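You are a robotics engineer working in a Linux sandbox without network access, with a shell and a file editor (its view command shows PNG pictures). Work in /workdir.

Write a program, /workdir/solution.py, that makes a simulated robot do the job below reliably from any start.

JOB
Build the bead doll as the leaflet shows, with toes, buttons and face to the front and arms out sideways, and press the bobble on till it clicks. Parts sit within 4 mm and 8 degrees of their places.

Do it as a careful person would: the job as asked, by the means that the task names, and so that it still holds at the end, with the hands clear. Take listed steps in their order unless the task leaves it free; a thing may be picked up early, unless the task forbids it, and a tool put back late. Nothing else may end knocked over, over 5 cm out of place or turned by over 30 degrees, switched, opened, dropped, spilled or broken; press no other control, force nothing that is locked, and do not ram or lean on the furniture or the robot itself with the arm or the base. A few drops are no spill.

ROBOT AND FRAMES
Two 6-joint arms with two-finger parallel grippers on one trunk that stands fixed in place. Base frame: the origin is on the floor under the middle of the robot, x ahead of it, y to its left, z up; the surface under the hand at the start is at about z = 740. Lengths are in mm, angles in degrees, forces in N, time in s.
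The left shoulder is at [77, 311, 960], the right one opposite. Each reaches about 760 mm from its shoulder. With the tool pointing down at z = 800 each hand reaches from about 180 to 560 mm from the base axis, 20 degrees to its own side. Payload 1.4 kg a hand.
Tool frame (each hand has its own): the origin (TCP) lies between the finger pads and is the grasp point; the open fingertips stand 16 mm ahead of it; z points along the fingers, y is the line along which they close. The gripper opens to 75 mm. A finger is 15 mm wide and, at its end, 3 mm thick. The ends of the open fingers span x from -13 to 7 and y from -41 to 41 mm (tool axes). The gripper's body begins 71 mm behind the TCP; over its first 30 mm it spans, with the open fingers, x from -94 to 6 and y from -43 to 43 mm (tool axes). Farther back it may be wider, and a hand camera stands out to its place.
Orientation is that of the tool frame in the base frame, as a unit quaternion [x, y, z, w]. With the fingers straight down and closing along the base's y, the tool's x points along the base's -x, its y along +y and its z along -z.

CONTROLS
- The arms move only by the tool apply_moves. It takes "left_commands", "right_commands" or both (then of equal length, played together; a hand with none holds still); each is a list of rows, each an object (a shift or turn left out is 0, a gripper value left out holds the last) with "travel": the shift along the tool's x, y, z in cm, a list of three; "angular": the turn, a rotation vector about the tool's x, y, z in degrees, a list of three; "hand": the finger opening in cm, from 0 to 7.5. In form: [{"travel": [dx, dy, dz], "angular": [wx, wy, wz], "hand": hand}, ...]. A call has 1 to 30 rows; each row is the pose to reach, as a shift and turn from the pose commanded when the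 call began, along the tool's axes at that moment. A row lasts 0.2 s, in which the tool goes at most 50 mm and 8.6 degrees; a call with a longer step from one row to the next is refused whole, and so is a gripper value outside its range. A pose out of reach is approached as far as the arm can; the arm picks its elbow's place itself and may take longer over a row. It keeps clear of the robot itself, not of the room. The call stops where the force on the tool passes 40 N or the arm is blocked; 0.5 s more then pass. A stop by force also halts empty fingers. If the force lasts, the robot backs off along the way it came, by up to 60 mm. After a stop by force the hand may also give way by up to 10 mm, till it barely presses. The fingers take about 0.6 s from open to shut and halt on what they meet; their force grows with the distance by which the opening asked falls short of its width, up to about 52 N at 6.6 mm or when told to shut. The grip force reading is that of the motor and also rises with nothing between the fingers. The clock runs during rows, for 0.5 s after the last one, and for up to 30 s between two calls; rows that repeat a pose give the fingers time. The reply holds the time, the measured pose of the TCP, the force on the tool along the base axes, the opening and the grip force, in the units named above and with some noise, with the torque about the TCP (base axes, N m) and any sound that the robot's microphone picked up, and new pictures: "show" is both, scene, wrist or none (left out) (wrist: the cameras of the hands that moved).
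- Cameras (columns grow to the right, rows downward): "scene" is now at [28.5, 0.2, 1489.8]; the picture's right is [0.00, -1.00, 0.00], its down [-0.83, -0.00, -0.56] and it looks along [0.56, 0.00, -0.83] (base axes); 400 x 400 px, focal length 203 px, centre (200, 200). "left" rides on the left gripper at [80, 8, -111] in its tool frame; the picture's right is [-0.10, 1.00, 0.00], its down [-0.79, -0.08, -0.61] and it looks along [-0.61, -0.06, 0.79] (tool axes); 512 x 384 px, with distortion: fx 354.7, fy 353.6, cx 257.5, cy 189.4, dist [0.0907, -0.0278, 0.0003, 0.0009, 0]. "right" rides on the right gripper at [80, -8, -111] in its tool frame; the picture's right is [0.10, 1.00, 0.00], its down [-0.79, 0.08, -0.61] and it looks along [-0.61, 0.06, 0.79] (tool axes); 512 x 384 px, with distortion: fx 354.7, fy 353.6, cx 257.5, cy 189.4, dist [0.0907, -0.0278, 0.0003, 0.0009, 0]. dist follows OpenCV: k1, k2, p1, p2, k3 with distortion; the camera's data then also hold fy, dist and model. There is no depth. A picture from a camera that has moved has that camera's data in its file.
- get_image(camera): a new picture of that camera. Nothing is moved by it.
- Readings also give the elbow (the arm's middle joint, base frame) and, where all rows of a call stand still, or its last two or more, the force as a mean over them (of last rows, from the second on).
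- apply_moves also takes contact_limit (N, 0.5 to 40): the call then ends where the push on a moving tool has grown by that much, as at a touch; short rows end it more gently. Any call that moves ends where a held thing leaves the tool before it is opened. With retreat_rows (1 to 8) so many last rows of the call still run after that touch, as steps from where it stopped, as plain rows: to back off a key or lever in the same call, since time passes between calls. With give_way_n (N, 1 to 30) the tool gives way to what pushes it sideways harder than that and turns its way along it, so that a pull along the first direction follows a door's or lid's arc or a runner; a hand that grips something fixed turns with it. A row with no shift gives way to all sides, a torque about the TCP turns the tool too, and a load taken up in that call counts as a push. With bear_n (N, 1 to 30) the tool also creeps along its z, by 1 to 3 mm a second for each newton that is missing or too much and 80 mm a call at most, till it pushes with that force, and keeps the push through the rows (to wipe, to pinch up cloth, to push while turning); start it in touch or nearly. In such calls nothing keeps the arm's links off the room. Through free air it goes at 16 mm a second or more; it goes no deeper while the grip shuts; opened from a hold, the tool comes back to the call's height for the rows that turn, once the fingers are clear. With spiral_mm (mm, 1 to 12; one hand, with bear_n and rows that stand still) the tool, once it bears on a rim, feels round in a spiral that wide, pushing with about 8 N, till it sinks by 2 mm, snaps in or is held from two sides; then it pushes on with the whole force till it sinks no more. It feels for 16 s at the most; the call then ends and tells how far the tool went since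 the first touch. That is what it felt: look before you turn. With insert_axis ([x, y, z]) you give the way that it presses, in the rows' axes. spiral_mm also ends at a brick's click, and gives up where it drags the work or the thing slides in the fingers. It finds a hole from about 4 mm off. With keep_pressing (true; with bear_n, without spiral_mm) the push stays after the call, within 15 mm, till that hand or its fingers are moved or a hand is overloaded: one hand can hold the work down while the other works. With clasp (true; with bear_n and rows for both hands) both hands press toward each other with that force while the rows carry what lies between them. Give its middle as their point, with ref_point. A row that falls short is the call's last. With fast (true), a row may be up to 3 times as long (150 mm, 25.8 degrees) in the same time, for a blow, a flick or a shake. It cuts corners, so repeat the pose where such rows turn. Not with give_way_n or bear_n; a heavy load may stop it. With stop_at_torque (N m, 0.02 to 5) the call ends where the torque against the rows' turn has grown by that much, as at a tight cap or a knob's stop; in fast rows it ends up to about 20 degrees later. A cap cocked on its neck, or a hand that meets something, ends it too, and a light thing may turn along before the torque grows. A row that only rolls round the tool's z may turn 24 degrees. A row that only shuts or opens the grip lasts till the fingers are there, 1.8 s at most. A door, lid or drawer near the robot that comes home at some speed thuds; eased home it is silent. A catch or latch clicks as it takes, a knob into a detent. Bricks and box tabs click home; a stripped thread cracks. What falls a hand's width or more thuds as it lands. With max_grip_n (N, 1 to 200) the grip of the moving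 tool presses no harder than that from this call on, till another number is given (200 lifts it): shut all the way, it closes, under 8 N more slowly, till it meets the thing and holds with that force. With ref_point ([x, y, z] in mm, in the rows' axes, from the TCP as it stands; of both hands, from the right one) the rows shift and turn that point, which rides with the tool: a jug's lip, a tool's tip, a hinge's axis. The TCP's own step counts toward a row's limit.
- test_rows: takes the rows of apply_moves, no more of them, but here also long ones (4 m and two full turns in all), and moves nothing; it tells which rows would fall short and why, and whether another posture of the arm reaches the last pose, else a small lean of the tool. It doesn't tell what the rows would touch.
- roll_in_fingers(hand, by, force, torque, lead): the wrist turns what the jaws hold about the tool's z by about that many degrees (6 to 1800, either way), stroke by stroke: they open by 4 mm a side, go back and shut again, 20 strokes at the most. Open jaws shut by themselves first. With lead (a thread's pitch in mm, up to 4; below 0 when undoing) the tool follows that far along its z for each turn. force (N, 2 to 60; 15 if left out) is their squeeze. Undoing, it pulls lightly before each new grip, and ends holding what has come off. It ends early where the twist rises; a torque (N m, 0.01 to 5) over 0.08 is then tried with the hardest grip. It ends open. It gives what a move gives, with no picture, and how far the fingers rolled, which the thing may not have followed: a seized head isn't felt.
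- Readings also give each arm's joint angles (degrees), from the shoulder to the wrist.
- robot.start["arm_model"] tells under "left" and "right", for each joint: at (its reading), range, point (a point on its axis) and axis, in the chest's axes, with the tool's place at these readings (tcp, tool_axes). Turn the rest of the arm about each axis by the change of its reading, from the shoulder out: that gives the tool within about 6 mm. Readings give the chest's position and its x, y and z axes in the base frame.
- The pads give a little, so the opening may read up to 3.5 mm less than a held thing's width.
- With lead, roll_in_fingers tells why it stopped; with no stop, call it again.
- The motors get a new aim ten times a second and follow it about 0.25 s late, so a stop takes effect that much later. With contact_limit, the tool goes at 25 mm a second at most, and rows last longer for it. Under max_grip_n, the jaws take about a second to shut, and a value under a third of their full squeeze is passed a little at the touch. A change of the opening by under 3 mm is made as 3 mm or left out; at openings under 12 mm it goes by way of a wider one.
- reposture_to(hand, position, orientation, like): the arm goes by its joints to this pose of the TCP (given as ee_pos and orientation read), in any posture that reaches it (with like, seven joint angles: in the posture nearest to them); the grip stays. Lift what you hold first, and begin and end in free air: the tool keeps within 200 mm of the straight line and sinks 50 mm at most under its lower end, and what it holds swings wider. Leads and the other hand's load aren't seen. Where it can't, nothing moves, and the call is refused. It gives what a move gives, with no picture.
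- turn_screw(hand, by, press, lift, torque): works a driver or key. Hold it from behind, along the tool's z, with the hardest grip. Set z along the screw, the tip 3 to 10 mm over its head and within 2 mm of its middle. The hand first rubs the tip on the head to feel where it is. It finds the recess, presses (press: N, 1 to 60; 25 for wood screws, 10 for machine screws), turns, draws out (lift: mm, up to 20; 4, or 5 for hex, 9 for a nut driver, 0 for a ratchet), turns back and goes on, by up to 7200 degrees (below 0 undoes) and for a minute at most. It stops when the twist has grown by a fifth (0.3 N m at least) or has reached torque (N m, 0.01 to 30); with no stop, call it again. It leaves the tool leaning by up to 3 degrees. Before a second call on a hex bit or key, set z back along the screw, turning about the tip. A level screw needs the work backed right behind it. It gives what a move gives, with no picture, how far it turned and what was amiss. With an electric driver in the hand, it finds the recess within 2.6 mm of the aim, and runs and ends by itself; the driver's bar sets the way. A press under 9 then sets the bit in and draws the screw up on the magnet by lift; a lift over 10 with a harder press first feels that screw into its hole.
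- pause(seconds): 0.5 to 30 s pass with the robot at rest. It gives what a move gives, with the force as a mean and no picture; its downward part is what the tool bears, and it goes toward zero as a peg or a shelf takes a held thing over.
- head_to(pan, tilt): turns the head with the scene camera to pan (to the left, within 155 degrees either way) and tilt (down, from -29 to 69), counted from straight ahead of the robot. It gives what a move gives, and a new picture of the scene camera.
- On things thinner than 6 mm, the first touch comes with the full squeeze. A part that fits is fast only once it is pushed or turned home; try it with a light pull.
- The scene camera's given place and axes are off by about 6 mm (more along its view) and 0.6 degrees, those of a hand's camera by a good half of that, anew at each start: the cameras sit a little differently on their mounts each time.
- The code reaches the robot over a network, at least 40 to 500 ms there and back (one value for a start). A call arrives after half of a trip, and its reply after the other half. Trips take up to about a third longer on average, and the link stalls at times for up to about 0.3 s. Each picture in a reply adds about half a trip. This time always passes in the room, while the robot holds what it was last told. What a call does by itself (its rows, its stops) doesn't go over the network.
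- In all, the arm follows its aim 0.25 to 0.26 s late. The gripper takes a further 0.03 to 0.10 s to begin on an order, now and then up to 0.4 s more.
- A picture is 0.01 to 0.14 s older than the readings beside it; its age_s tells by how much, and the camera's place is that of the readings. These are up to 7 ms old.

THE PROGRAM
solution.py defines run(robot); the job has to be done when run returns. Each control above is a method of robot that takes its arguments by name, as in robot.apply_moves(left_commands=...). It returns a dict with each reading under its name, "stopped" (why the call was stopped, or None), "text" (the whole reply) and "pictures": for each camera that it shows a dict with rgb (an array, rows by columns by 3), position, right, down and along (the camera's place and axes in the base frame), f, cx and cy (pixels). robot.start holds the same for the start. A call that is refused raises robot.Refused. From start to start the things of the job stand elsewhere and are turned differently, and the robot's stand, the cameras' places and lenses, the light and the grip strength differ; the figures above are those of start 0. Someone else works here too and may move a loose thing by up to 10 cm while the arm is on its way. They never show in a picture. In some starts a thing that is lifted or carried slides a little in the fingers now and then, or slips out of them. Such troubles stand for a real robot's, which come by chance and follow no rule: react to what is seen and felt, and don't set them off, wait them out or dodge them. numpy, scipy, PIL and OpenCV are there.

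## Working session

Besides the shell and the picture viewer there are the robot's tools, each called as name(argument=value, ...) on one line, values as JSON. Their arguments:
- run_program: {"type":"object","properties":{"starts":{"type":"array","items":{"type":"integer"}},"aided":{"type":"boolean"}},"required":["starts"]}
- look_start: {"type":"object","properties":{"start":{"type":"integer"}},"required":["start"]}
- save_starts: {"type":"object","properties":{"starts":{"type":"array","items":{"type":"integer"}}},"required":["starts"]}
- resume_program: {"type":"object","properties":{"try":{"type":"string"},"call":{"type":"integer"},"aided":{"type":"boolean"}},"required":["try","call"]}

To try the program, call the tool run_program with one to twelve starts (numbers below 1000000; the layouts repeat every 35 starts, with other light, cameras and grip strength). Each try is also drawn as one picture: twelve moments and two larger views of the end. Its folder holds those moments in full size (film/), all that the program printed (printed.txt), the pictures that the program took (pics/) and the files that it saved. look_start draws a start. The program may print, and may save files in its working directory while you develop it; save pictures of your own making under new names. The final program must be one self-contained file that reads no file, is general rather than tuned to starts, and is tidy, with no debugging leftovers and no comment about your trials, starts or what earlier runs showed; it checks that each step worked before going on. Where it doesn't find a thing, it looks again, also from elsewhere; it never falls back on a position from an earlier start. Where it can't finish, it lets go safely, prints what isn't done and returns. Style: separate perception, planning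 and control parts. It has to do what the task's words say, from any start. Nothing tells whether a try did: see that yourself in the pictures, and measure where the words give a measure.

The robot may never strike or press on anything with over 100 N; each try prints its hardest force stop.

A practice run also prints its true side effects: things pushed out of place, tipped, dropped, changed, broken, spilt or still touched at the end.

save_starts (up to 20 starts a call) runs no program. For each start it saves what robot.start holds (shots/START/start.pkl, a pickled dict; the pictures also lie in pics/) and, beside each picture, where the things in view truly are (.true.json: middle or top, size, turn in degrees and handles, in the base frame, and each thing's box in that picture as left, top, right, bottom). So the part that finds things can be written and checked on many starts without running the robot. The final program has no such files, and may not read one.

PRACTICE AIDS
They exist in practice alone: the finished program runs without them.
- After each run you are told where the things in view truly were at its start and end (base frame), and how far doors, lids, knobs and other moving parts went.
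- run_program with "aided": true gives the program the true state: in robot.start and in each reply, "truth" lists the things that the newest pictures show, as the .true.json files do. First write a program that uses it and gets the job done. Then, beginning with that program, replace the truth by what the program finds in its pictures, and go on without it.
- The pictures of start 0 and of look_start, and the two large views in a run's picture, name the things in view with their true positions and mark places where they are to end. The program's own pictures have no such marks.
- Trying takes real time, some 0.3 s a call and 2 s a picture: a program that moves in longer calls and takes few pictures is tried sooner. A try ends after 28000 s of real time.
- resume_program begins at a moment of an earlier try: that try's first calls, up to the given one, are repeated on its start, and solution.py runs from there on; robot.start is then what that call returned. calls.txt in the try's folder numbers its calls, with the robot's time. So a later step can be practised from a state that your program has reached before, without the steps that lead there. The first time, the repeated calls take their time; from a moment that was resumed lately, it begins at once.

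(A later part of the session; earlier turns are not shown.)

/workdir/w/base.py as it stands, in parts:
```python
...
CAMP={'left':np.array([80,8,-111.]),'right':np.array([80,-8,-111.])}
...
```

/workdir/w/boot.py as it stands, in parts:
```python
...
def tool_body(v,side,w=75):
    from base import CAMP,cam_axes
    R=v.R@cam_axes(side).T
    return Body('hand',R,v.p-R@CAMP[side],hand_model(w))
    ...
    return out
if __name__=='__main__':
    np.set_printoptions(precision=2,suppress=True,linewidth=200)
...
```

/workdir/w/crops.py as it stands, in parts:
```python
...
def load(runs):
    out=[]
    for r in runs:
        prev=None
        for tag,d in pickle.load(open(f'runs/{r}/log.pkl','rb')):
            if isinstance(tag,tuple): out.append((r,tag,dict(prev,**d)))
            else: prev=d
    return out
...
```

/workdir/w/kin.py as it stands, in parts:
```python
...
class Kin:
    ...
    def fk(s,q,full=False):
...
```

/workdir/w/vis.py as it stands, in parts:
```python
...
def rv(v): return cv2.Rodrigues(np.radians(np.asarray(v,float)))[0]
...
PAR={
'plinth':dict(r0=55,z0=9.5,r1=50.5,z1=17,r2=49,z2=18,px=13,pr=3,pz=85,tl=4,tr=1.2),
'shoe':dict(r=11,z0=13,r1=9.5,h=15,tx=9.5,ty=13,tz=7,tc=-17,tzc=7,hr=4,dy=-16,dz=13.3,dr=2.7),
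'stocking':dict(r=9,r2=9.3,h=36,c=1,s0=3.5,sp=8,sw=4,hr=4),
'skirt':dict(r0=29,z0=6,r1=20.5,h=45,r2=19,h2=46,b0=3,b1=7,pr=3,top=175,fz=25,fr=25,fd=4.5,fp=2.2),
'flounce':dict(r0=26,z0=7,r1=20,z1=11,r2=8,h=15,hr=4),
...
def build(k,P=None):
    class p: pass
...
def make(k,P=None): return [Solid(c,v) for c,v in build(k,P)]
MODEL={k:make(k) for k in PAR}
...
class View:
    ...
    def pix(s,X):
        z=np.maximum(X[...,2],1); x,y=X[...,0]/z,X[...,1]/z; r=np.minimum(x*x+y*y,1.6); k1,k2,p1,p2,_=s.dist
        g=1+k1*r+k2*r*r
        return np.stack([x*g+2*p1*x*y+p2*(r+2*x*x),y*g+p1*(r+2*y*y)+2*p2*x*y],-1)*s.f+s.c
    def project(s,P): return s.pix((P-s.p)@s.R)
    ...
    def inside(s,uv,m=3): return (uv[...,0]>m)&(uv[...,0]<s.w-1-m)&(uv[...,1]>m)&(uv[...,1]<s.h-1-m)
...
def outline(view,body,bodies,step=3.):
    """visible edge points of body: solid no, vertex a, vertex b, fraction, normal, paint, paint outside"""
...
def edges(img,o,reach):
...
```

View /workdir/w/a.png

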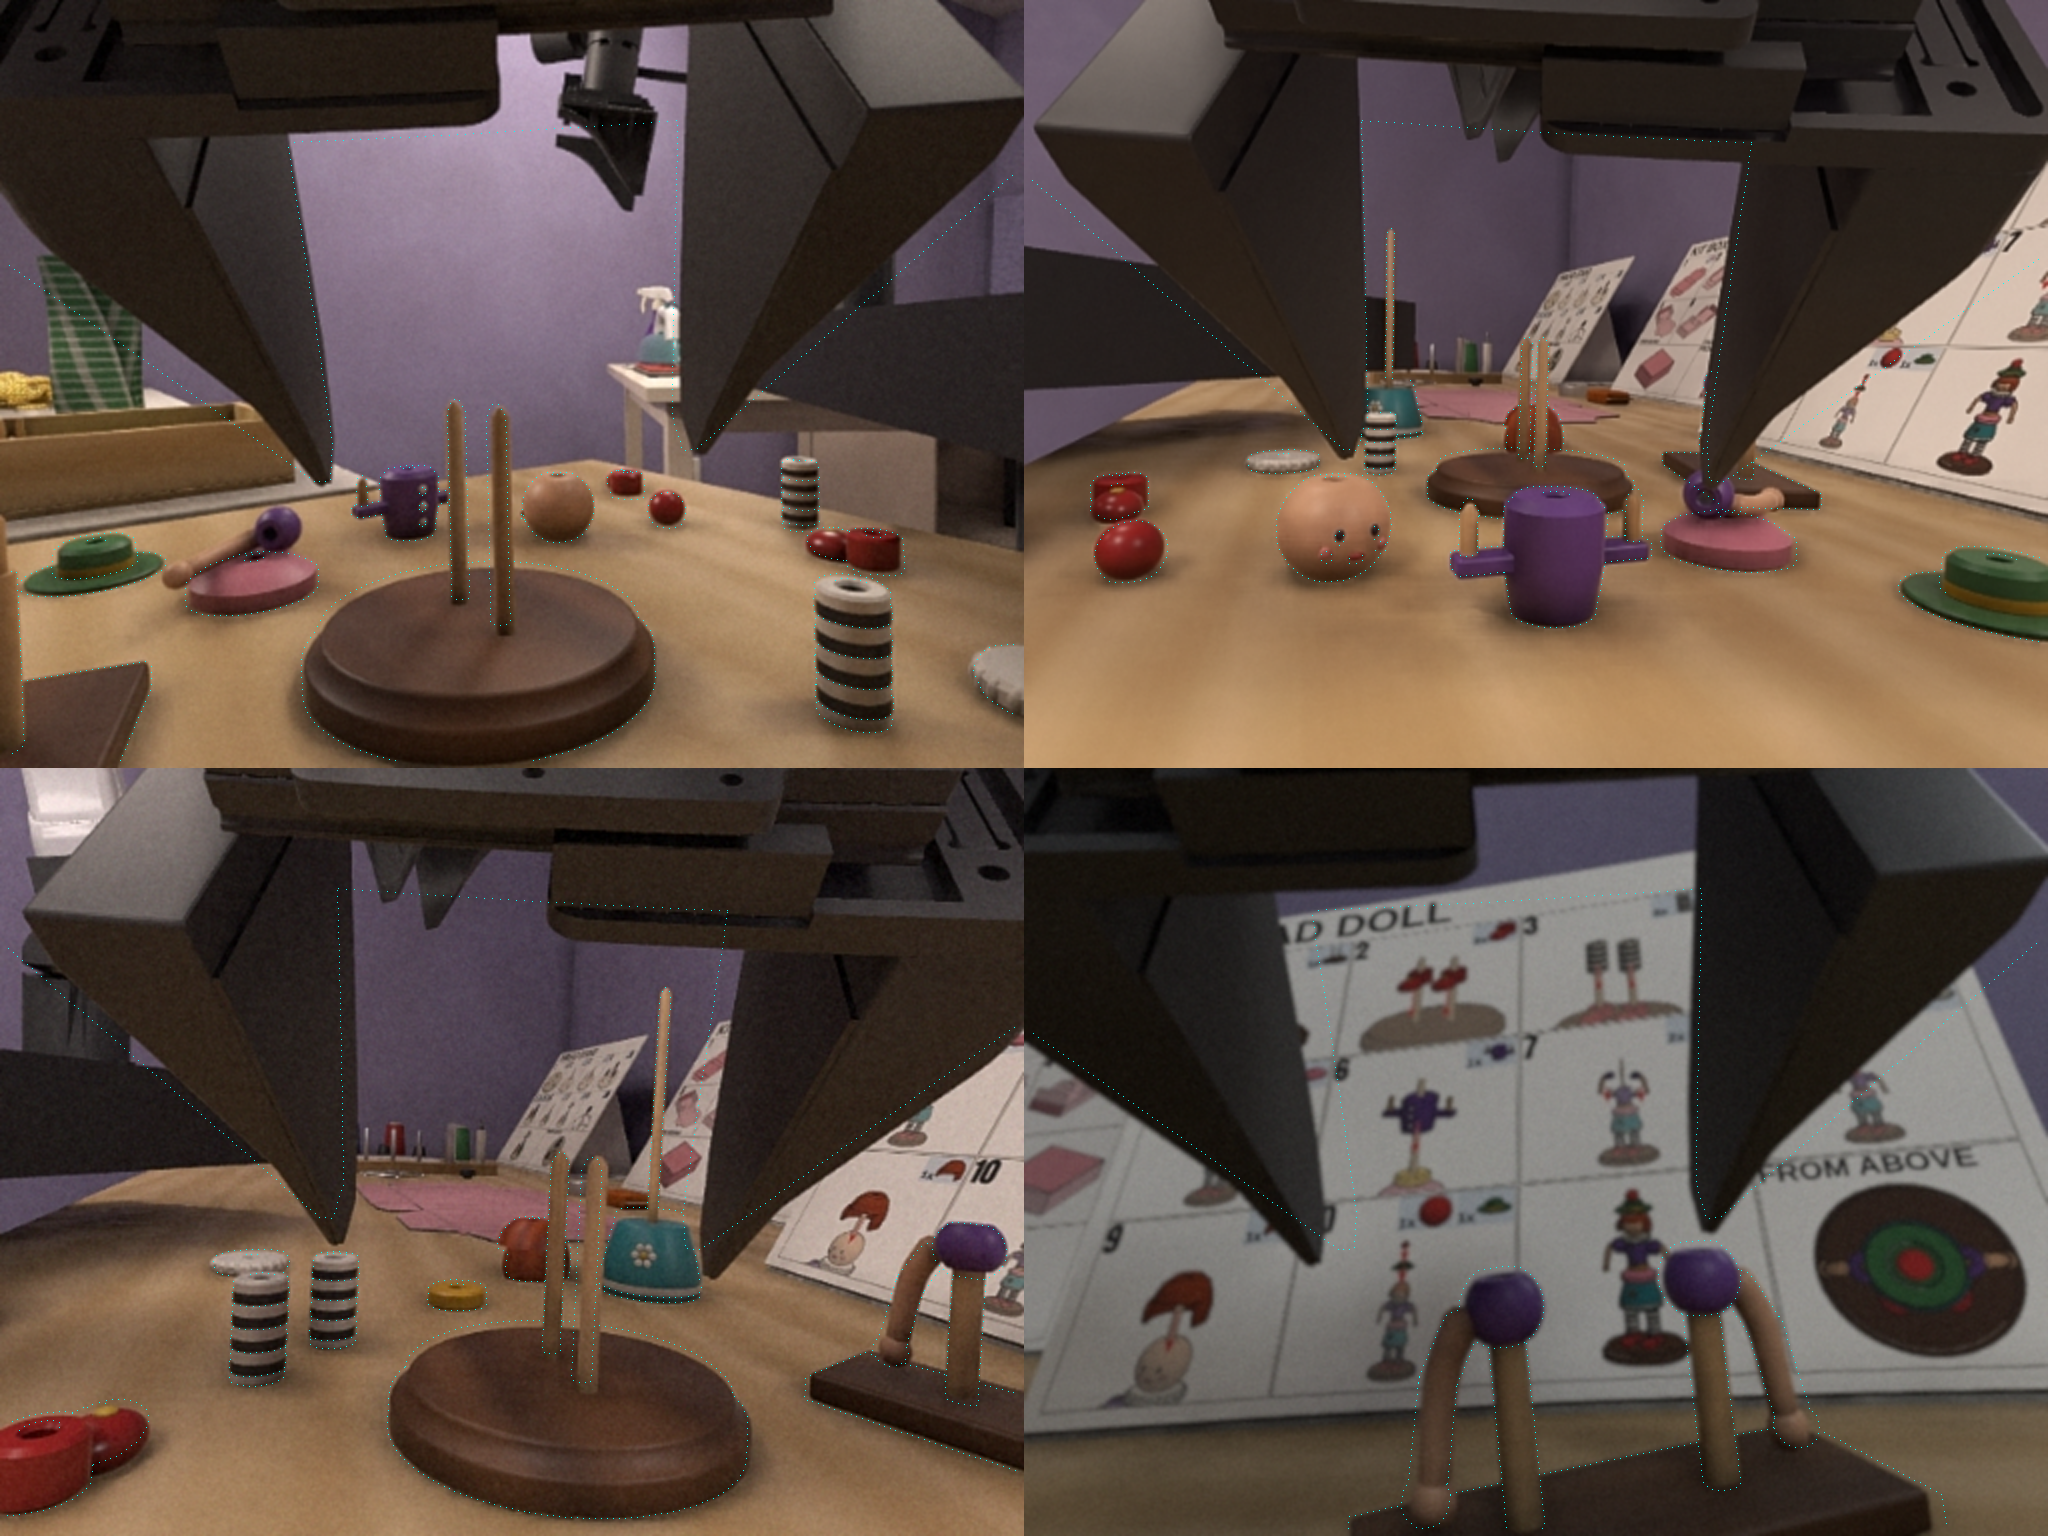

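```bash
cd /workdir; cat > w/shape.py <<'E'
import pickle,sys,time,json,os,numpy as np,cv2
import vis
from vis import *
from boot import *
np.set_printoptions(precision=2,suppress=True,linewidth=200)
def refit(V,reach,free_shape=True):
    keys=[(k,a) for k in PAR for a in PAR[k]]; kidx={ka:i for i,ka in enumerate(keys)}
    dV={}
    for k in PAR:
        b0=build(k)
        for a in PAR[k]:
            h=0.001 if a in('lo','hi') else 0.02
            b1=build(k,dict(PAR[k],**{a:PAR[k][a]+h})); dV[k,a]=[(v1-v0)/h for (_,v0),(_,v1) in zip(b0,b1)]
    bodies=[]
    for v in V:
        for b in v.bodies:
            if b not in bodies: bodies.append(b)
    nS=len(keys); nB=len(bodies); N=nS+6*nB
    S=np.zeros((N,N)); g=np.zeros(N); back=[]; stats={}
    for v in V:
        if v.q<0.25: back.append(None); continue
        img=v.img; B=v.bodies+[tool_body(v,v.side)]; rows=[]
        for b in v.bodies:
            if not v.inside(v.project(b.p[None]),-100)[0] or (b.p-v.p)@v.R[:,2]<20: continue
            o=outline(v,b,B)
            if o is None: continue
            to,w=edges(img,o,reach); W=o['X']@b.R.T+b.p; Xc=(W-v.p)@v.R; uv=v.pix(Xc); r=((uv-to)*o['n']).sum(1)
            G=np.stack([((v.pix(Xc+e*0.01)-uv)*o['n']).sum(1)/0.01 for e in np.eye(3)],1)@v.R.T
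            J=np.zeros((len(r),N+6)); J[:,N:N+3]=-G; J[:,N+3:]=-np.cross(W-v.p,G)*np.pi/180
            i=nS+6*bodies.index(b); J[:,i:i+3]=G; J[:,i+3:i+6]=np.cross(W-b.p,G)*np.pi/180
            Gl=G@b.R; ix=o['idx']; si=ix[:,0].astype(int); a_,b_=ix[:,1].astype(int),ix[:,2].astype(int)
            for a in PAR[b.kind]:
                for s in np.unique(si):
                    m=si==s; d=dV[b.kind,a][s]; J[m,kidx[b.kind,a]]=((d[a_[m]]*(1-ix[m,3:])+d[b_[m]]*ix[m,3:])*Gl[m]).sum(1)
            ww=w/(1+(r/(reach/3))**2); rows.append((J,r,ww))
            st=stats.setdefault(b.kind,[[],[]]); st[0]+=list(r[w>0.4]); st[1]+=list(w)
        if not rows: back.append(None); continue
        J,r,w=[np.concatenate(x) for x in zip(*rows)]
        H=J.T@(J*w[:,None]); gg=J.T@(w*r); C=np.linalg.inv(H[N:,N:]+np.eye(6)*0.01)
        S+=H[:N,:N]-H[:N,N:]@C@H[N:,:N]; g+=gg[:N]-H[:N,N:]@C@gg[N:]; back.append((C,H[N:,:N],gg[N:])); v.H=H[N:,N:]
        v.q=(w*(np.abs(r)<1)).sum()/len(w)
    for (k,a),i in kidx.items():
        wt=(400 if a in('lo','hi') else 1.) if free_shape else 1e8
        pin=PIN.get((k,a))
        if pin is not None: S[i,i]+=1e4; g[i]+=1e4*(PAR[k][a]-pin)
        S[i,i]+=wt*3
    for j,b in enumerate(bodies):
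        if not hasattr(b,'p0'): b.p0,b.R0=b.p.copy(),b.R.copy()
        i=nS+6*j; arm=b.kind=='arm'; off=b.kind in('shoe','arm','wig','head')
        wt=np.array([30,30,1e6,1e6,1e6,30]) if not off else np.array([5,5,1e6,1e6,1e6,30])
        if arm: wt=np.array([3,3,1,1,1,30])
        e=np.r_[b.p-b.p0,np.degrees(Rot.from_matrix(b.R@b.R0.T).as_rotvec())]
        S[i:i+6,i:i+6]+=np.diag(wt); g[i:i+6]+=wt*e
    x=-np.linalg.solve(S,g)
    for (k,a),i in kidx.items(): PAR[k][a]=float(PAR[k][a]+x[i])
    for a in('lo','hi'): PAR['arm'][a]=float(np.clip(PAR['arm'][a],-.98,.98))
    for k in PAR: MODEL[k]=make(k)
    for j,b in enumerate(bodies):
        i=nS+6*j; b.p=b.p+x[i:i+3]; b.R=rv(x[i+3:i+6])@b.R; b.solids=MODEL[b.kind]
    for v,bk in zip(V,back):
        if bk is None: continue
        C,Hc,gc=bk; d=-C@(gc+Hc@x); v.p=v.p+d[:3]; v.R=rv(d[3:])@v.R
    print(reach,' '.join(f"{k}:{np.median(np.abs(s[0])):.2f}/{np.mean(s[1]):.2f}" for k,s in stats.items()))
    return bodies
PIN={('plinth','pz'):85,('skirt','top'):175}
if __name__=='__main__':
    V=pickle.load(open('w/V.pkl','rb'))
    for reach in (5,5,4,3,3,2,2,2): bodies=refit(V,reach)
    for k in PAR: print(k,{a:round(b,2) for a,b in PAR[k].items()})
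    for b in bodies: print(b.kind,b.R.T@(b.p-b.p0),np.degrees(Rot.from_matrix(b.R.T@b.R0).as_rotvec()))
    pickle.dump(V,open('w/V2.pkl','wb')); json.dump(PAR,open('w/par.json','w'))
E
time python3 w/shape.py
```

```text
5 plinth:1.14/0.74 shoe:1.10/0.67 stocking:0.41/0.73 flounce:1.11/0.57 bodice:0.62/0.73 ruff:0.74/0.71 head:0.43/0.60 hat:0.68/0.82 bobble:0.89/0.67 rest:0.54/0.76 wig:0.66/0.75 sash:1.02/0.84 arm:0.91/0.82 skirt:0.34/0.72
5 plinth:0.79/0.76 shoe:0.58/0.72 stocking:0.31/0.74 flounce:0.58/0.62 bodice:0.45/0.75 ruff:0.59/0.73 head:0.36/0.60 hat:0.28/0.85 bobble:0.35/0.71 rest:0.34/0.77 wig:0.48/0.76 sash:0.52/0.85 arm:0.47/0.84 skirt:0.28/0.74
4 plinth:0.47/0.77 shoe:0.44/0.72 stocking:0.28/0.73 flounce:0.45/0.61 bodice:0.34/0.76 ruff:0.53/0.73 head:0.32/0.59 hat:0.20/0.86 bobble:0.29/0.71 rest:0.26/0.77 wig:0.33/0.76 sash:0.40/0.84 arm:0.34/0.84 skirt:0.26/0.75
3 plinth:0.29/0.76 shoe:0.38/0.71 stocking:0.24/0.72 flounce:0.37/0.60 bodice:0.28/0.75 ruff:0.48/0.71 head:0.30/0.57 hat:0.17/0.85 bobble:0.23/0.71 rest:0.21/0.76 wig:0.28/0.75 sash:0.37/0.83 arm:0.30/0.83 skirt:0.23/0.75
3 plinth:0.22/0.75 shoe:0.35/0.71 stocking:0.22/0.73 flounce:0.31/0.60 bodice:0.25/0.75 ruff:0.48/0.71 head:0.28/0.57 hat:0.16/0.85 bobble:0.20/0.70 rest:0.18/0.76 wig:0.25/0.75 sash:0.34/0.83 arm:0.28/0.83 skirt:0.21/0.77
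2 plinth:0.18/0.74 shoe:0.30/0.69 stocking:0.19/0.71 flounce:0.25/0.57 bodice:0.22/0.73 ruff:0.43/0.67 head:0.26/0.55 hat:0.15/0.84 bobble:0.19/0.70 rest:0.16/0.75 wig:0.23/0.73 sash:0.31/0.80 arm:0.26/0.82 skirt:0.19/0.75
2 plinth:0.17/0.74 shoe:0.27/0.69 stocking:0.18/0.71 flounce:0.22/0.58 bodice:0.21/0.73 ruff:0.38/0.66 head:0.25/0.55 hat:0.15/0.85 bobble:0.18/0.70 rest:0.15/0.75 wig:0.21/0.72 sash:0.28/0.80 arm:0.25/0.82 skirt:0.18/0.76
2 plinth:0.17/0.74 shoe:0.25/0.69 stocking:0.17/0.70 flounce:0.21/0.58 bodice:0.20/0.73 ruff:0.36/0.66 head:0.25/0.55 hat:0.15/0.85 bobble:0.18/0.70 rest:0.15/0.75 wig:0.20/0.72 sash:0.26/0.79 arm:0.25/0.81 skirt:0.18/0.76
plinth {'r0': 54.8, 'z0': 8.1, 'r1': 50.13, 'z1': 14.4, 'r2': 48.66, 'z2': 15.27, 'px': 15.01, 'pr': 2.91, 'pz': 85.0, 'tl': 3.55, 'tr': 0.51}
shoe {'r': 10.19, 'z0': 12.69, 'r1': 8.65, 'h': 14.12, 'tx': 9.46, 'ty': 12.16, 'tz': 7.4, 'tc': -17.53, 'tzc': 3.84, 'hr': 3.6, 'dy': -18.44, 'dz': 11.69, 'dr': 2.8}
stocking {'r': 8.97, 'r2': 9.08, 'h': 35.06, 'c': 0.64, 's0': 3.25, 'sp': 8.01, 'sw': 3.4, 'hr': 3.31}
skirt {'r0': 28.75, 'z0': 11.26, 'r1': 19.94, 'h': 39.05, 'r2': 16.73, 'h2': 39.89, 'b0': 3.15, 'b1': 7.23, 'pr': 2.91, 'top': 175.0, 'fz': 23.97, 'fr': 24.87, 'fd': 4.93, 'fp': 2.05}
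flounce {'r0': 24.85, 'z0': 7.54, 'r1': 15.21, 'z1': 14.3, 'r2': 11.39, 'h': 14.64, 'hr': 4.15}
sash {'r': 14.19, 'z0': 6.79, 'r1': 12.71, 'h': 8.17, 'hr': 3.52}
bodice {'r0': 13.11, 'r1': 15.25, 'z1': 14.6, 'r2': 15.44, 'z2': 32.34, 'r3': 12.72, 'h': 35.19, 'bx': 31.0, 'by': 4.45, 'b0': 13.78, 'b1': 19.29, 'px': 26.93, 'pr': 2.6, 'pz': 34.11, 'u0': 8.82, 'up': 8.88, 'ur': 2.14, 'uy': 14.99, 'hr': 3.2}
arm {'r': 9.62, 'lo': -0.78, 'hi': 0.76, 'x0': 11.12, 'z0': -2.06, 'x1': 16.55, 'z1': -13.88, 'x2': 20.52, 'z2': -38.19, 'lr': 4.16, 'hx': 20.65, 'hz': -39.88, 'hs': 5.29, 'hr': 4.0}
ruff {'r0': 18.9, 'r': 20.57, 'z0': 4.74, 'r1': 19.24, 'h': 6.92, 'hr': 3.34}
head {'r': 19.0, 'zc': 15.79, 'h': 31.73, 'ea': 18.93, 'ez': 17.22, 'er': 18.45, 'ka': 32.27, 'kz': 12.03, 'kr': 18.33, 'mz': 9.32, 'mr': 17.65, 'hr': 3.26}
wig {'r0': 22.42, 'z0': 18.18, 'r1': 18.9, 'z1': 27.02, 'r2': 11.77, 'h': 33.31, 'rb': 24.07, 'a': 24.31, 'lx': 20.39, 'ly': -11.73, 'lz': 9.11, 'lr': 2.73, 'lh': 9.66, 'hr': 3.15}
hat {'r0': 26.97, 'z0': 1.82, 'z1': 4.0, 'rc': 14.52, 'zc': 13.29, 'r2': 12.44, 'h': 15.48, 'rb': 15.11, 'b0': 1.98, 'b1': 7.53, 'hr': 3.31}
bobble {'r': 9.71, 'zc': 8.47}
rest {'x': 64.26, 'y': 24.35, 'h': 8.95, 'px': 26.01, 'pr': 4.45, 'pz': 51.43}
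plinth [ 0.19 -0.16  0.  ] [-0.    0.    0.01]
shoe [0.38 0.24 0.  ] [-0.    0.    0.08]
stocking [ 0.17 -0.13  0.  ] [-0. -0. -0.]
shoe [ 0.4  -0.09 -0.  ] [-0.   -0.   -0.08]
stocking [ 0.11  0.07 -0.  ] [-0. -0. -0.]
skirt [-0.01  0.17 -0.  ] [-0.    0.   -0.02]
flounce [-0.11  0.02  0.  ] [ 0.    0.   -0.01]
bodice [-0.07 -0.22 -0.  ] [-0.   -0.   -0.24]
ruff [0.46 0.2  0.  ] [ 0. -0.  0.]
head [ 0.43  0.08 -0.  ] [ 0.    0.   -0.05]
wig [ 0.65 -0.55 -0.  ] [-0.   -0.    0.09]
hat [ 0.02 -0.19 -0.  ] [-0.  0.  0.]
bobble [-0.04  0.19 -0.  ] [0.   0.   0.01]
rest [0.07 0.16 0.  ] [ 0.   0.  -0.3]
sash [-0.17  0.06  0.  ] [ 0.  0. -0.]
arm [0.29 0.26 0.54] [ 0.19 -0.7  -0.05]
plinth [ 0.22 -0.04  0.  ] [-0.    0.    0.13]
shoe [ 0.3  -0.17 -0.  ] [ 0.    0.   -0.36]
stocking [ 0.28 -0.04  0.  ] [-0.   -0.   -0.01]
shoe [-0.34 -0.2   0.  ] [0.   0.   0.12]
stocking [-0.18 -0.06  0.  ] [-0.   -0.    0.01]
skirt [-0.17 -0.19 -0.  ] [ 0.   -0.    0.05]
flounce [-0.14 -0.01 -0.  ] [ 0. -0.  0.]
sash [-0.01  0.13  0.  ] [ 0. -0. -0.]
bodice [-0.5   0.03 -0.  ] [ 0.    0.   -0.27]
arm [ 0.59 -0.41  0.62] [ 0.39 -0.76 -0.01]
ruff [ 0.02 -0.04 -0.  ] [0. 0. 0.]
head [-0.35  0.29  0.  ] [0.   0.   0.01]
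wig [-0.36 -0.51 -0.  ] [ 0.   -0.   -0.09]
hat [ 0.25 -0.3  -0.  ] [ 0. -0.  0.]
bobble [ 0.1  -0.15  0.  ] [-0. -0. -0.]
rest [ 0.   -0.18 -0.  ] [-0.    0.    0.24]
arm [0.93 0.41 0.58] [ 0.16 -0.78  0.04]
real	0m42.259s
user	1m21.444s
sys	0m0.468s
```

```bash
cd /workdir; cat > w/kerr.py <<'E'
import pickle,numpy as np,sys
from vis import *
from kin import Kin
from base import CAMP,cam_axes
np.set_printoptions(precision=2,suppress=True,linewidth=200)
V=pickle.load(open('w/V2.pkl','rb'))
def torques(K,q):
    p,R,P,A=K.fk(q,True)
    # rough masses: upper arm, forearm, wrist, hand
    M=[(1,(P[1]+P[2])/2,1.3),(2,(P[2]+P[3])/2,1.0),(3,P[4],0.45),(4,P[5],0.4),(5,p+R@[-45,0,-85],0.7)]
    return np.array([sum(A[j]@np.cross(c-P[j],[0,0,-9.81*m])/1000 for k,c,m in M if k>=j) for j in range(6)])
for run in ('008_start33','008_start6'):
  st=pickle.load(open(f"shots/{run.split('start')[1]}/start.pkl",'rb'))
  for side in ('left','right'):
    K=Kin(st,side); vs=[v for v in V if v.run==run and v.side==side and v.q>0.45]
    rows=[]; prev=None
    for v in vs:
        q=np.array(v.d[side+'_joint angles'])[[0,1,3,4,5,6]]
        p,R,P,A=K.fk(q,True)
        J=np.r_[np.cross(A,v.p0-P).T*np.pi/180,A.T]
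        Jm=np.block([[R,np.zeros((3,3))],[np.zeros((3,3)),R]])
        e=np.r_[v.p-v.p0,np.degrees(Rot.from_matrix(v.R@v.R0.T).as_rotvec())]
        C=np.linalg.inv(v.H/0.6**2+np.eye(6)*1e-3)+np.diag([.3**2]*3+[.05**2]*3)
        rows.append((q,J,Jm,e,np.linalg.cholesky(np.linalg.inv(C)).T,torques(K,q),v,R))
    print(run,side,len(rows))
    def fit(name,feat,prior):
        X=[np.c_[feat(r)] for r in rows]; w=np.ones(len(rows))
        for it in range(8):
            A=np.vstack([wi*r[4]@x for wi,r,x in zip(w,rows,X)]+[np.diag(1/np.array(prior))]); b=np.concatenate([wi*r[4]@r[3] for wi,r in zip(w,rows)]+[np.zeros(len(prior))])
            x=np.linalg.lstsq(A,b,rcond=None)[0]; res=np.array([r[3]-xx@x for r,xx in zip(rows,X)]); chi=np.array([np.linalg.norm(r[4]@e) for r,e in zip(rows,res)])
            w=1/np.sqrt(1+(chi/np.median(chi))**2)
        print('  ',name,'chi med %.1f'%np.median(chi),'res',np.median(np.abs(res),0)*1.48); print('       ',x)
        return res
    fit('off+mount',lambda r:np.c_[r[1],r[2]],[3]*6+[3]*3+[.5]*3)
    fit('+sag',lambda r:np.c_[r[1],r[2],r[1]*r[5]],[3]*6+[3]*3+[.5]*3+[2]*6)
    fit('+sag+sign',lambda r:np.c_[r[1],r[2],r[1]*r[5],r[1]*np.tanh(r[5]/0.05)],[3]*6+[3]*3+[.5]*3+[2]*12)
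    res=fit('+sag+scale',lambda r:np.c_[r[1],r[2],r[1]*r[5],r[1]*(r[0]-[0,30,90,30,90,0])/57],[3]*6+[3]*3+[.5]*3+[2]*12)
    res=fit('+sag+scale+base',lambda r:np.c_[r[1],r[2],r[1]*r[5],r[1]*(r[0]-[0,30,90,30,90,0])/57,np.r_[np.c_[np.eye(3),np.cross(np.eye(3),r[6].p0-[60,300 if side=='left' else -300,870]).T*np.pi/180],np.c_[np.zeros((3,3)),np.eye(3)]]],[3]*6+[3]*3+[.5]*3+[2]*12+[3]*3+[1]*3)
E
python3 w/kerr.py
```

```text
008_start33 left 37
   off+mount chi med 15.3 res [3.92 4.68 2.17 0.36 0.32 0.2 ]
        [ 0.4   1.59 -2.77  3.87  2.67 -0.41  2.12  0.27  4.74  0.19 -0.13 -0.06]
   +sag chi med 13.3 res [2.94 4.3  1.99 0.35 0.46 0.21]
        [ 0.4   2.25 -2.    3.79  2.65 -0.43  1.87  0.48  5.44  0.16 -0.26 -0.07  0.   -0.05 -0.22  1.16  0.22 -0.  ]
   +sag+sign chi med 13.3 res [3.21 4.48 1.76 0.36 0.57 0.18]
        [ 0.4   1.55 -1.41  3.81  2.67 -0.44  1.92  0.49  5.88  0.14 -0.36 -0.07  0.   -0.05 -0.22  1.16 -0.92  0.03  0.    0.69 -0.63  0.07  0.56  0.62]
   +sag+scale chi med 11.1 res [2.73 2.36 1.88 0.38 0.38 0.39]
        [ 0.74  0.84 -2.42  2.99  2.66 -0.33  2.15  0.59  4.05  0.14 -0.41 -0.    0.    0.13 -0.2   1.99  5.98  0.71 -0.89 -0.34  1.11  1.54  3.38 -0.14]
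   +sag+scale+base chi med 4.0 res [0.51 0.77 0.44 0.07 0.11 0.15]
        [ 0.63  0.03 -0.12  3.36  2.44 -0.07  1.71  0.82  0.52  0.08 -0.23 -0.01 -0.    0.04  0.03  0.48  2.96  0.08  0.02 -0.04 -0.15 -0.46  1.31  0.05 12.93 -2.03 -5.56 -0.05 -0.9  -0.07]
008_start33 right 15
   off+mount chi med 16.8 res [2.71 4.24 3.68 0.57 0.48 0.39]
        [-1.64  3.65 -4.49  7.29  1.88 -3.73  1.14 -3.86 -2.44 -0.82  0.14  0.12]
   +sag chi med 16.9 res [2.14 3.39 3.05 0.51 0.38 0.37]
        [-1.65  3.5  -4.03  6.56  1.96 -3.66  1.53 -4.36 -1.62 -0.92  0.07  0.09  0.   -0.   -0.08  1.56 -0.14  0.05]
   +sag+sign chi med 15.8 res [2.5  3.89 4.06 0.37 0.35 0.34]
        [-1.63  2.17 -2.74  6.44  1.91 -3.67  2.14 -4.25 -1.13 -0.86  0.12  0.09  0.    0.03 -0.12  1.27 -1.22  0.06  0.    0.96 -1.22  0.48  0.47  1.2 ]
   +sag+scale chi med 15.7 res [2.84 2.6  3.68 0.44 0.39 0.41]
        [-0.64  2.84 -4.36  5.43  1.96 -3.7   1.92 -4.38 -4.82 -0.86  0.22  0.1   0.    0.11 -0.09  2.49 -1.51  0.04 -1.14 -0.02  1.26  1.95 -0.71 -0.37]
   +sag+scale+base chi med 3.9 res [1.34 0.81 0.7  0.09 0.07 0.15]
        [ 0.22  1.84  0.78  4.38  0.55 -1.91  2.5  -1.43 -5.69  0.06  0.05  0.02 -0.    0.   -0.08  1.19  1.74  0.02 -0.32 -0.32 -0.16  0.43  0.72  0.01 24.22  1.64 -0.67 -0.39 -1.57  0.03]
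008_start6 left 54
   off+mount chi med 11.3 res [1.94 3.29 1.55 0.34 0.24 0.18]
        [ 0.58  1.19 -1.56  1.89  2.83  0.93 -3.06 -4.33  5.11 -0.02  0.07  0.03]
   +sag chi med 10.4 res [1.79 3.21 1.43 0.35 0.17 0.18]
        [ 0.59  1.56 -1.53  1.59  2.83  0.92 -3.44 -4.28  4.89 -0.04  0.01  0.03  0.   -0.03  0.    0.57 -0.01 -0.02]
   +sag+sign chi med 11.2 res [1.88 3.4  1.48 0.35 0.19 0.18]
        [ 0.58  1.05 -1.05  1.56  2.85  0.89 -3.34 -4.3   5.1  -0.04 -0.02  0.01  0.   -0.03 -0.    0.53 -0.64 -0.01 -0.    0.47 -0.47  0.09  0.28 -0.29]
   +sag+scale chi med 8.6 res [1.37 1.76 1.22 0.36 0.17 0.28]
        [ 0.96  1.   -2.65  1.46  2.85  0.93 -2.89 -3.95  4.84 -0.03 -0.05  0.05  0.    0.04  0.14  0.94  1.07  0.19 -0.91  0.35  0.97  0.82  0.55 -0.12]
   +sag+scale+base chi med 4.0 res [0.58 0.85 0.57 0.1  0.13 0.17]
        [ 0.68  0.22 -0.52  1.75  2.49  1.25 -3.46 -3.56  4.04 -0.06 -0.1   0.19 -0.    0.04  0.12  0.51  1.7  -0.16 -0.13  0.26  0.25 -0.03  0.6   0.01  8.55 -1.9  -4.55 -0.09 -1.05 -0.08]
008_start6 right 23
   off+mount chi med 9.6 res [2.59 1.75 2.15 0.11 0.14 0.06]
        [ 0.5  -1.49  2.8  -3.46  0.47  2.35 -0.96  4.11 -6.73  0.12  0.13  0.01]
   +sag chi med 6.8 res [1.99 1.37 1.1  0.13 0.23 0.08]
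        [ 0.5  -1.79  1.2  -3.42  0.45  2.42 -1.26  3.78 -6.06  0.14 -0.08 -0.08 -0.    0.02  0.36 -0.04  0.58  0.11]
   +sag+sign chi med 6.9 res [1.99 1.44 1.07 0.1  0.24 0.08]
        [ 0.5  -1.27  0.82 -3.55  0.45  2.43 -1.12  3.77 -5.93  0.14 -0.07 -0.08 -0.    0.02  0.36 -0.1   0.36  0.11 -0.   -0.57  0.37  0.21  0.09  2.17]
   +sag+scale chi med 4.9 res [0.87 0.82 1.24 0.13 0.16 0.16]
        [ 0.24 -0.28  1.98 -3.02  0.46  2.46 -1.36  3.58 -5.31  0.13  0.01 -0.09 -0.   -0.17  0.25 -0.56  1.4   0.08  0.48  0.7  -0.99 -1.1   0.66  0.12]
   +sag+scale+base chi med 2.9 res [0.54 0.47 0.47 0.08 0.05 0.04]
        [ 0.23  0.02 -0.48 -2.16  0.3   2.32 -1.8   3.15 -3.42 -0.07 -0.1  -0.13 -0.    0.01  0.1   0.43  2.08  0.05 -0.1   0.51  0.32  0.14  0.78  0.04 -8.29 -2.58  0.03  0.08 -0.51  0.02]
```

```bash
cd /workdir; python3 - <<'E'
s=open('w/kerr.py').read()
s=s[:s.index("    fit('off+mount'")]+'''
    T=np.r_[np.eye(3),np.zeros((3,3))]
    b0=lambda r:np.c_[r[1],r[2],T]; p0=[3]*6+[3]*3+[.5]*3+[15]*3
    res=fit('off+mount+T',b0,p0)
    res=fit('+sag',lambda r:np.c_[b0(r),r[1]*r[5]],p0+[2]*6)
    res=fit('+sign',lambda r:np.c_[b0(r),r[1]*np.tanh(r[5]/0.03)],p0+[2]*6)
    res=fit('+sag+sign',lambda r:np.c_[b0(r),r[1]*r[5],r[1]*np.tanh(r[5]/0.03)],p0+[2]*12)
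    def fr(r):
        v=r[6]; F=np.array(v.d[side+'_mean force']); M=np.array(v.d[side+'_wrist_torque']); p,R,P,A=K.fk(r[0],True)
        return np.cross(A,p-P)@F/1000+A@M
    res=fit('+sag+fric',lambda r:np.c_[b0(r),r[1]*r[5],r[1]*fr(r)],p0+[2]*12)
    if side=='left' and run.endswith('6'):
        for r,e in zip(rows,res): print(r[0].round(),r[5],np.linalg.solve(r[1],e),np.sqrt(np.diag(np.linalg.inv((r[4]@r[1]).T@(r[4]@r[1]))))[3:])
'''
open('w/kerr2.py','w').write(s)
E
python3 w/kerr2.py | cut -c1-190
```

```text
008_start33 left 37
   off+mount+T chi med 7.8 res [1.03 1.09 1.06 0.29 0.28 0.19]
        [ 0.76 -0.17  0.22  2.84  2.65 -0.05  2.24  0.69 -0.38  0.03 -0.12 -0.01 11.89 -1.59 -3.64]
   +sag chi med 5.5 res [0.63 1.14 1.06 0.32 0.19 0.19]
        [ 0.78 -0.64  0.23  2.97  2.64 -0.03  2.09  0.69  0.08  0.01 -0.21 -0.   12.05 -1.54 -4.8   0.    0.03 -0.03  0.69  0.1  -0.01]
   +sign chi med 6.3 res [0.92 0.98 1.09 0.31 0.2  0.15]
        [ 0.72 -0.12  0.17  2.52  2.63 -0.1   2.68  0.75  0.09  0.03 -0.04  0.   11.89 -1.97 -2.82  0.   -0.06  0.08  0.36 -0.11  0.57]
   +sag+sign chi med 5.7 res [0.67 1.15 0.92 0.31 0.21 0.17]
        [ 0.78 -0.45  0.15  2.88  2.67 -0.03  2.2   0.71  0.19 -0.01 -0.21 -0.   12.2  -1.63 -4.62  0.    0.03 -0.02  0.57 -0.63  0.03  0.   -0.2   0.06  0.15  0.29  0.93]
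   +sag+fric chi med 5.1 res [0.6  1.02 0.86 0.31 0.18 0.12]
        [ 0.81 -0.68  0.23  3.02  2.67 -0.06  2.25  0.83  0.27  0.02 -0.2  -0.02 11.98 -1.65 -4.66 -0.    0.04 -0.03  0.63  0.13  0.04  0.38  0.12 -0.12  0.12 -0.66 -0.6 ]
008_start33 right 15
   off+mount+T chi med 10.4 res [1.35 0.98 4.12 0.28 0.36 0.25]
        [ 0.29  0.41  0.75  5.16  1.64 -2.03  1.97 -1.33 -7.44  0.38  0.37 -0.05 24.7   2.   -3.86]
   +sag chi med 7.9 res [1.07 1.05 2.65 0.23 0.23 0.21]
        [ 0.22  1.82 -0.67  3.85  1.72 -2.    1.27 -1.11 -8.78  0.24  0.42 -0.07 25.6   3.71 -0.24 -0.   -0.13  0.52 -0.   -0.38 -0.  ]
   +sign chi med 9.8 res [1.05 1.19 3.08 0.52 0.3  0.22]
        [ 0.26  0.41  0.3   4.68  1.64 -2.03  2.85 -1.45 -6.68  0.34  0.61 -0.05 23.61  1.19 -2.5  -0.    0.18  0.13  0.55 -0.27  1.26]
   +sag+sign chi med 7.7 res [1.06 0.91 2.39 0.28 0.23 0.22]
        [ 0.24  1.21 -0.44  3.78  1.71 -1.99  1.47 -1.07 -8.67  0.29  0.44 -0.07 25.76  3.65 -0.13 -0.   -0.12  0.51 -0.07 -0.8  -0.    0.    0.54 -0.19  0.15  0.19 -0.02]
   +sag+fric chi med 6.2 res [0.77 0.95 2.23 0.24 0.16 0.24]
        [ 0.15  2.32 -0.42  3.16  1.75 -2.12  1.99 -1.52 -8.    0.22  0.63 -0.02 23.29  2.39  4.11 -0.   -0.09  0.35  0.53 -0.89 -0.02 -0.07 -0.34 -0.18  0.8   0.08 -0.03]
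008_start6 left 54
   off+mount+T chi med 7.4 res [1.12 1.19 1.41 0.25 0.27 0.18]
        [ 0.76 -0.11  0.44  1.31  2.79  1.29 -2.83 -3.36  3.17 -0.13  0.03  0.24  7.97 -1.9  -2.02]
   +sag chi med 6.4 res [0.86 0.97 1.34 0.32 0.22 0.17]
        [ 0.81 -0.89  0.4   1.43  2.78  1.37 -3.18 -3.51  3.02 -0.14 -0.03  0.24  8.95 -1.73 -4.27 -0.    0.04  0.04  0.49 -0.11 -0.25]
   +sign chi med 7.3 res [1.03 1.15 1.47 0.3  0.25 0.13]
        [ 0.78 -0.09  0.32  1.06  2.76  1.31 -2.36 -3.48  3.26 -0.14  0.2   0.24  8.13 -1.66 -1.56 -0.   -0.04  0.14  0.25 -0.23 -3.01]
   +sag+sign chi med 6.4 res [0.87 0.94 1.34 0.33 0.23 0.16]
        [ 0.83 -0.6   0.28  1.43  2.8   1.36 -3.25 -3.49  3.05 -0.16 -0.06  0.24  8.9  -1.65 -4.28 -0.    0.04  0.04  0.51 -0.48 -0.05  0.   -0.27  0.12  0.    0.18 -1.8 ]
   +sag+fric chi med 5.9 res [0.64 0.75 1.25 0.32 0.2  0.15]
        [ 0.82 -1.05  0.45  1.65  2.78  1.34 -2.82 -3.54  3.24 -0.15 -0.04  0.22  8.79 -1.74 -4.6  -0.    0.05  0.    0.42 -0.08 -0.14  0.52  0.1  -0.08 -0.06 -0.36  0.05]
[ -2.  26. 102.  46.  47. -83.] [ 0.    8.6   4.93  0.33  0.47 -0.  ] [-0.17 -0.19  0.09  0.01 -0.07 -0.03] [0.14 0.06 0.1 ]
[ 48.  33. 102.  39. 140.  82.] [ 0.    9.18  4.71  0.35 -0.54  0.  ] [-0.02  0.27 -0.18  0.18  0.1  -0.1 ] [0.15 0.07 0.11]
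[  12.   42.   72.   71.   65. -102.] [ 0.   10.52  5.02  0.03  0.3  -0.  ] [ 0.02 -0.29  0.26 -0.26  0.13  0.12] [0.13 0.06 0.08]
[ 24.  17. 114.  24.  90.   1.] [ 0.    7.85  5.44  0.93 -0.    0.  ] [-0.07  0.03 -0.04 -0.1  -0.09 -0.1 ] [0.14 0.07 0.06]
[ 34.  46.  65.  74. 115. 102.] [ 0.   11.02  5.08  0.04 -0.3   0.  ] [ 0.05 -0.1   0.28 -0.27  0.06  0.09] [0.14 0.06 0.08]
[25. 46. 62. 71. 90.  1.] [ 0.   11.2   5.26  0.2  -0.01 -0.  ] [ 0.12 -0.35  0.58 -0.29  0.    0.05] [0.18 0.06 0.06]
[ 25.  14. 136.  26.  48. -85.] [0.   5.77 3.74 0.27 0.47 0.  ] [ 0.09 -0.1  -0.14  0.31  0.45  0.11] [0.15 0.07 0.14]
[  38.   21.  118.   45.   65. -105.] [ 0.    7.15  4.18  0.04  0.3  -0.  ] [ 2.45 -2.87  2.57 -2.9   3.43  3.73] [0.57 0.24 0.42]
[ 52.  12. 142.   2.  88.  -6.] [ 0.    5.89  4.22  0.93  0.02 -0.  ] [-0.13  0.43 -0.25  0.15  0.19 -0.31] [0.11 0.09 0.07]
[ 52.  12. 142.   2.  89.  -6.] [ 0.    5.88  4.21  0.93  0.02 -0.  ] [-0.07  0.44 -0.24  0.15  0.21 -0.3 ] [0.11 0.09 0.07]
[53. 38. 96. 53. 90.  1.] [ 0.    9.5   4.35 -0.04  0.01  0.  ] [-0.03  0.23  0.25 -0.56  0.44  0.32] [0.48 0.18 0.18]
[ -6.  18. 133.  29.  38. -92.] [ 0.    6.19  3.56  0.16  0.55 -0.  ] [-0.02 -0.21  0.08  0.1  -0.19 -0.08] [0.17 0.06 0.15]
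[ 39.  20. 131.  29. 112.  42.] [ 0.    6.49  3.63  0.19 -0.27 -0.  ] [-0.08  0.03  0.13 -0.16  0.09  0.03] [0.12 0.06 0.09]
[ 17.  23. 116.  44.  66. -98.] [0.   7.48 4.22 0.07 0.29 0.  ] [ 0.1  -0.18  0.13 -0.08  0.16  0.15] [0.14 0.07 0.1 ]
[ 27.  11. 138.   7.  91.   2.] [ 0.    6.06  4.54  0.93 -0.02 -0.  ] [-0.09  0.06 -0.07 -0.03 -0.09 -0.18] [0.11 0.08 0.07]
[ 31.  28. 114.  40. 117.  97.] [ 0.    7.96  4.08  0.11 -0.32  0.  ] [ 0.09 -0.04 -0.04  0.13 -0.09  0.14] [0.11 0.05 0.09]
[27. 42. 88. 58. 92.  2.] [ 0.   10.03  4.5  -0.07 -0.02 -0.  ] [ 0.04  0.08 -0.1  -0.09  0.03  0.08] [0.11 0.06 0.07]
[ 16.  29. 120.  24.  41. -82.] [0.   7.92 3.95 0.36 0.53 0.  ] [ 0.15 -0.23  0.16 -0.12  0.31  0.13] [0.15 0.06 0.12]
[ 62.  33. 116.  20. 141.  76.] [ 0.    8.52  4.    0.46 -0.54  0.  ] [ 0.09  0.43 -0.05 -0.19  0.29 -0.2 ] [0.16 0.06 0.12]
[ 34.  36.  99.  48.  66. -97.] [0.   9.26 4.44 0.08 0.29 0.  ] [ 0.25 -0.12  0.1  -0.09  0.56  0.22] [0.12 0.07 0.08]
[ 42.  25. 123.   8.  91.   1.] [ 0.    8.03  4.58  0.92 -0.01 -0.  ] [-0.1   0.21 -0.01 -0.1   0.14 -0.27] [0.1  0.07 0.06]
[ 48.  39.  94.  50. 116.  98.] [ 0.    9.7   4.48  0.07 -0.32  0.  ] [ 0.01  0.19 -0.03 -0.07  0.2   0.15] [0.13 0.05 0.08]
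[42. 57. 62. 68. 91.  2.] [ 0.   11.79  4.81 -0.07 -0.02 -0.  ] [ 0.08  0.19 -0.05 -0.07  0.25  0.11] [0.3  0.11 0.11]
[ 15.  23. 132.   9.  43. -70.] [ 0.    7.05  3.77  0.6   0.5  -0.  ] [ 0.26 -0.24  0.08 -0.08  0.28  0.15] [0.15 0.07 0.11]
[ 28.  29. 113.  40.  66. -94.] [0.   8.12 4.14 0.12 0.29 0.  ] [ 0.15 -0.13  0.08 -0.02  0.33  0.18] [0.13 0.07 0.09]
[ 34.  22. 128.   5.  92.   1.] [ 0.    7.52  4.38  0.92 -0.02 -0.  ] [-0.13  0.16 -0.06 -0.07 -0.01 -0.23] [0.1  0.07 0.06]
[ 41.  30. 105.  49. 116. 100.] [ 0.    8.54  4.36  0.04 -0.32  0.  ] [ 0.16  0.14 -0.1   0.15  0.12  0.21] [0.12 0.06 0.09]
[-28.  26. 117.  28.  41. -80.] [ 0.    8.    4.32  0.41  0.53 -0.  ] [ 0.11 -0.08  0.11 -0.07 -0.49  0.17] [0.15 0.06 0.11]
[ 22.  31. 111.  32. 142.  83.] [ 0.    8.63  4.33  0.34 -0.55  0.  ] [ 0.04 -0.14  0.14 -0.23 -0.25 -0.27] [0.46 0.2  0.37]
[ -8.  22. 139.   4.  42. -72.] [ 0.    6.43  3.27  0.57  0.51 -0.  ] [ 0.15 -0.2   0.07 -0.16 -0.22  0.22] [0.16 0.06 0.12]
[ 15.  28. 118.  36. 117.  96.] [ 0.    7.8   3.86  0.12 -0.32  0.  ] [-0.03 -0.14  0.04  0.03 -0.12  0.25] [0.17 0.1  0.1 ]
[  5.  69.  26.  70.  59. -65.] [ 0.   13.37  5.62  0.59  0.35 -0.  ] [-0.11 -4.96  9.79 -5.07 -0.07  0.02] [0.46 0.06 0.07]
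[ 30.  69.  39.  56. 140.  69.] [ 0.   13.38  5.65  0.59 -0.52 -0.  ] [-0.41 -1.17  2.55 -1.86 -0.33 -0.56] [0.85 0.16 0.33]
[ 12.  70.  28.  61.  76. -35.] [ 0.   13.65  5.88  0.84  0.16 -0.  ] [ 0.02 -4.02  8.17 -4.52 -0.06 -0.06] [0.49 0.06 0.06]
[15. 66. 41. 49. 91.  0.] [ 0.   13.54  5.98  0.92 -0.01 -0.  ] [-0.19 -0.8   2.05 -1.64 -0.27 -0.49] [0.26 0.09 0.07]
[ 19.  67.  30.  62. 108.  38.] [ 0.   13.47  5.85  0.82 -0.2   0.  ] [-0.03 -3.14  6.26 -3.52 -0.16 -0.34] [0.65 0.12 0.16]
[ -2.  46.  82.  32.  43. -65.] [ 0.   11.32  5.35  0.72  0.48 -0.  ] [ 0.05 -0.22  0.19 -0.17 -0.09  0.11] [0.15 0.06 0.09]
[ 27.  51.  74.  36. 140.  67.] [ 0.   11.8   5.39  0.67 -0.51  0.  ] [ 0.06 -0.14  0.21 -0.29 -0.19 -0.15] [0.42 0.15 0.29]
[13. 46. 78. 31. 92.  1.] [ 0.   11.61  5.69  0.93 -0.02 -0.  ] [-0.02  0.09  0.09 -0.38 -0.22 -0.14] [0.23 0.1  0.07]
[ 20.  56.  49.  65. 115.  69.] [ 0.   12.45  5.55  0.48 -0.3   0.  ] [ 0.16 -0.79  1.35 -0.78  0.07 -0.07] [0.24 0.11 0.08]
[14. 60. 39. 69. 92.  2.] [ 0.   12.82  5.62  0.57 -0.02 -0.  ] [-0.02 -1.16  2.32 -1.53 -0.29 -0.14] [0.46 0.1  0.08]
[ 49.  -3. 142.  48. 140. 100.] [ 0.    3.66  4.15 -0.01 -0.54  0.  ] [ 0.41  0.68 -0.74  1.4   0.03  1.28] [0.45 0.17 0.46]
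[  -3.    1.  151.   33.   65. -108.] [ 0.    3.56  3.35  0.    0.3  -0.  ] [-0.2  -0.31 -0.08  0.31 -0.08 -0.01] [0.18 0.07 0.16]
[ 15.  17. 133.  37.  90.   2.] [ 0.    5.93  3.45 -0.05  0.   -0.  ] [-0.49 -0.19  0.46 -0.9  -0.5  -0.26] [0.21 0.16 0.17]
[ 16.   7. 148.  31.  40. -99.] [ 0.    4.14  3.17  0.    0.53 -0.  ] [-0.32  0.11 -0.49  1.13  0.19 -1.12] [0.62 0.32 0.71]
[  40.    8.  136.   40.   65. -104.] [ 0.    5.05  3.84  0.02  0.3  -0.  ] [ 1.36 -1.18  1.2  -1.58  1.3   2.32] [0.44 0.37 0.51]
[  40.    8.  137.   39.   65. -104.] [ 0.    5.04  3.83  0.03  0.3  -0.  ] [ 1.41 -1.09  1.03 -1.39  1.37  2.18] [0.45 0.37 0.51]
[  40.    8.  137.   39.   65. -103.] [ 0.    5.04  3.83  0.03  0.3  -0.  ] [ 1.24 -1.08  1.11 -1.48  1.17  2.05] [0.43 0.37 0.5 ]
[  40.    8.  137.   39.   65. -103.] [ 0.    5.03  3.82  0.03  0.3  -0.  ] [ 1.19 -1.06  1.12 -1.44  1.15  1.97] [0.45 0.37 0.51]
[-31.  20. 135.  18.  40. -81.] [0.   6.36 3.54 0.35 0.53 0.  ] [ 0.19 -0.18  0.2  -0.26 -0.49  0.39] [0.17 0.06 0.13]
[ 19.  23. 130.  21. 141.  82.] [ 0.    6.85  3.64  0.34 -0.54  0.  ] [-0.25 -0.37  0.06 -0.11 -0.66 -0.56] [0.34 0.19 0.27]
[-18.  14. 127.  33.  66. -73.] [0.   6.44 4.37 0.36 0.29 0.  ] [-0.01  0.04  0.03  0.02 -0.42  0.03] [0.12 0.06 0.09]
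[ -5.  11. 138.   7.  91.   1.] [ 0.    6.1   4.49  0.92 -0.01 -0.  ] [-0.32 -0.13  0.25 -0.51 -0.66 -0.13] [0.15 0.09 0.08]
[  4.   9. 135.  19. 109.  43.] [ 0.    5.89  4.58  0.7  -0.22 -0.  ] [-0.1  -0.09 -0.04  0.15 -0.3   0.14] [0.17 0.13 0.13]
008_start6 right 23
   off+mount+T chi med 4.7 res [0.9  0.8  1.13 0.09 0.09 0.07]
        [ 0.24  0.12  0.13 -2.48  0.48  2.29 -1.06  3.25 -3.2  -0.04  0.15 -0.13 -9.09 -3.21  3.66]
   +sag chi med 3.5 res [0.61 0.56 0.77 0.1  0.08 0.05]
        [ 0.22 -0.99  0.41 -2.3   0.49  2.26 -1.52  3.14 -3.55 -0.06 -0.01 -0.13 -8.29 -2.34  0.23  0.    0.06 -0.02  0.37  0.33  0.08]
   +sign chi med 4.8 res [1.   0.7  0.85 0.09 0.1  0.07]
        [ 0.22  0.09  0.06 -2.82  0.47  2.29 -0.87  3.19 -2.89 -0.05  0.16 -0.13 -9.3  -3.14  3.96  0.    0.04  0.03  0.37 -0.01  1.2 ]
   +sag+sign chi med 3.4 res [0.57 0.6  0.65 0.1  0.06 0.05]
        [ 0.21 -0.66  0.26 -2.45  0.49  2.27 -1.5   3.11 -3.33 -0.06 -0.05 -0.13 -8.42 -2.35  0.39  0.    0.05 -0.02  0.4  -0.02  0.07  0.   -0.29  0.11  0.17  0.19  2.43]
   +sag+fric chi med 3.1 res [0.52 0.61 0.32 0.1  0.07 0.05]
        [ 0.23 -0.99  0.33 -2.23  0.49  2.29 -1.39  3.25 -3.34 -0.05  0.03 -0.14 -8.29 -2.64  0.58  0.    0.06 -0.02  0.26  0.24  0.05  0.05  0.09 -0.17  0.14  0.04  0.02]
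```

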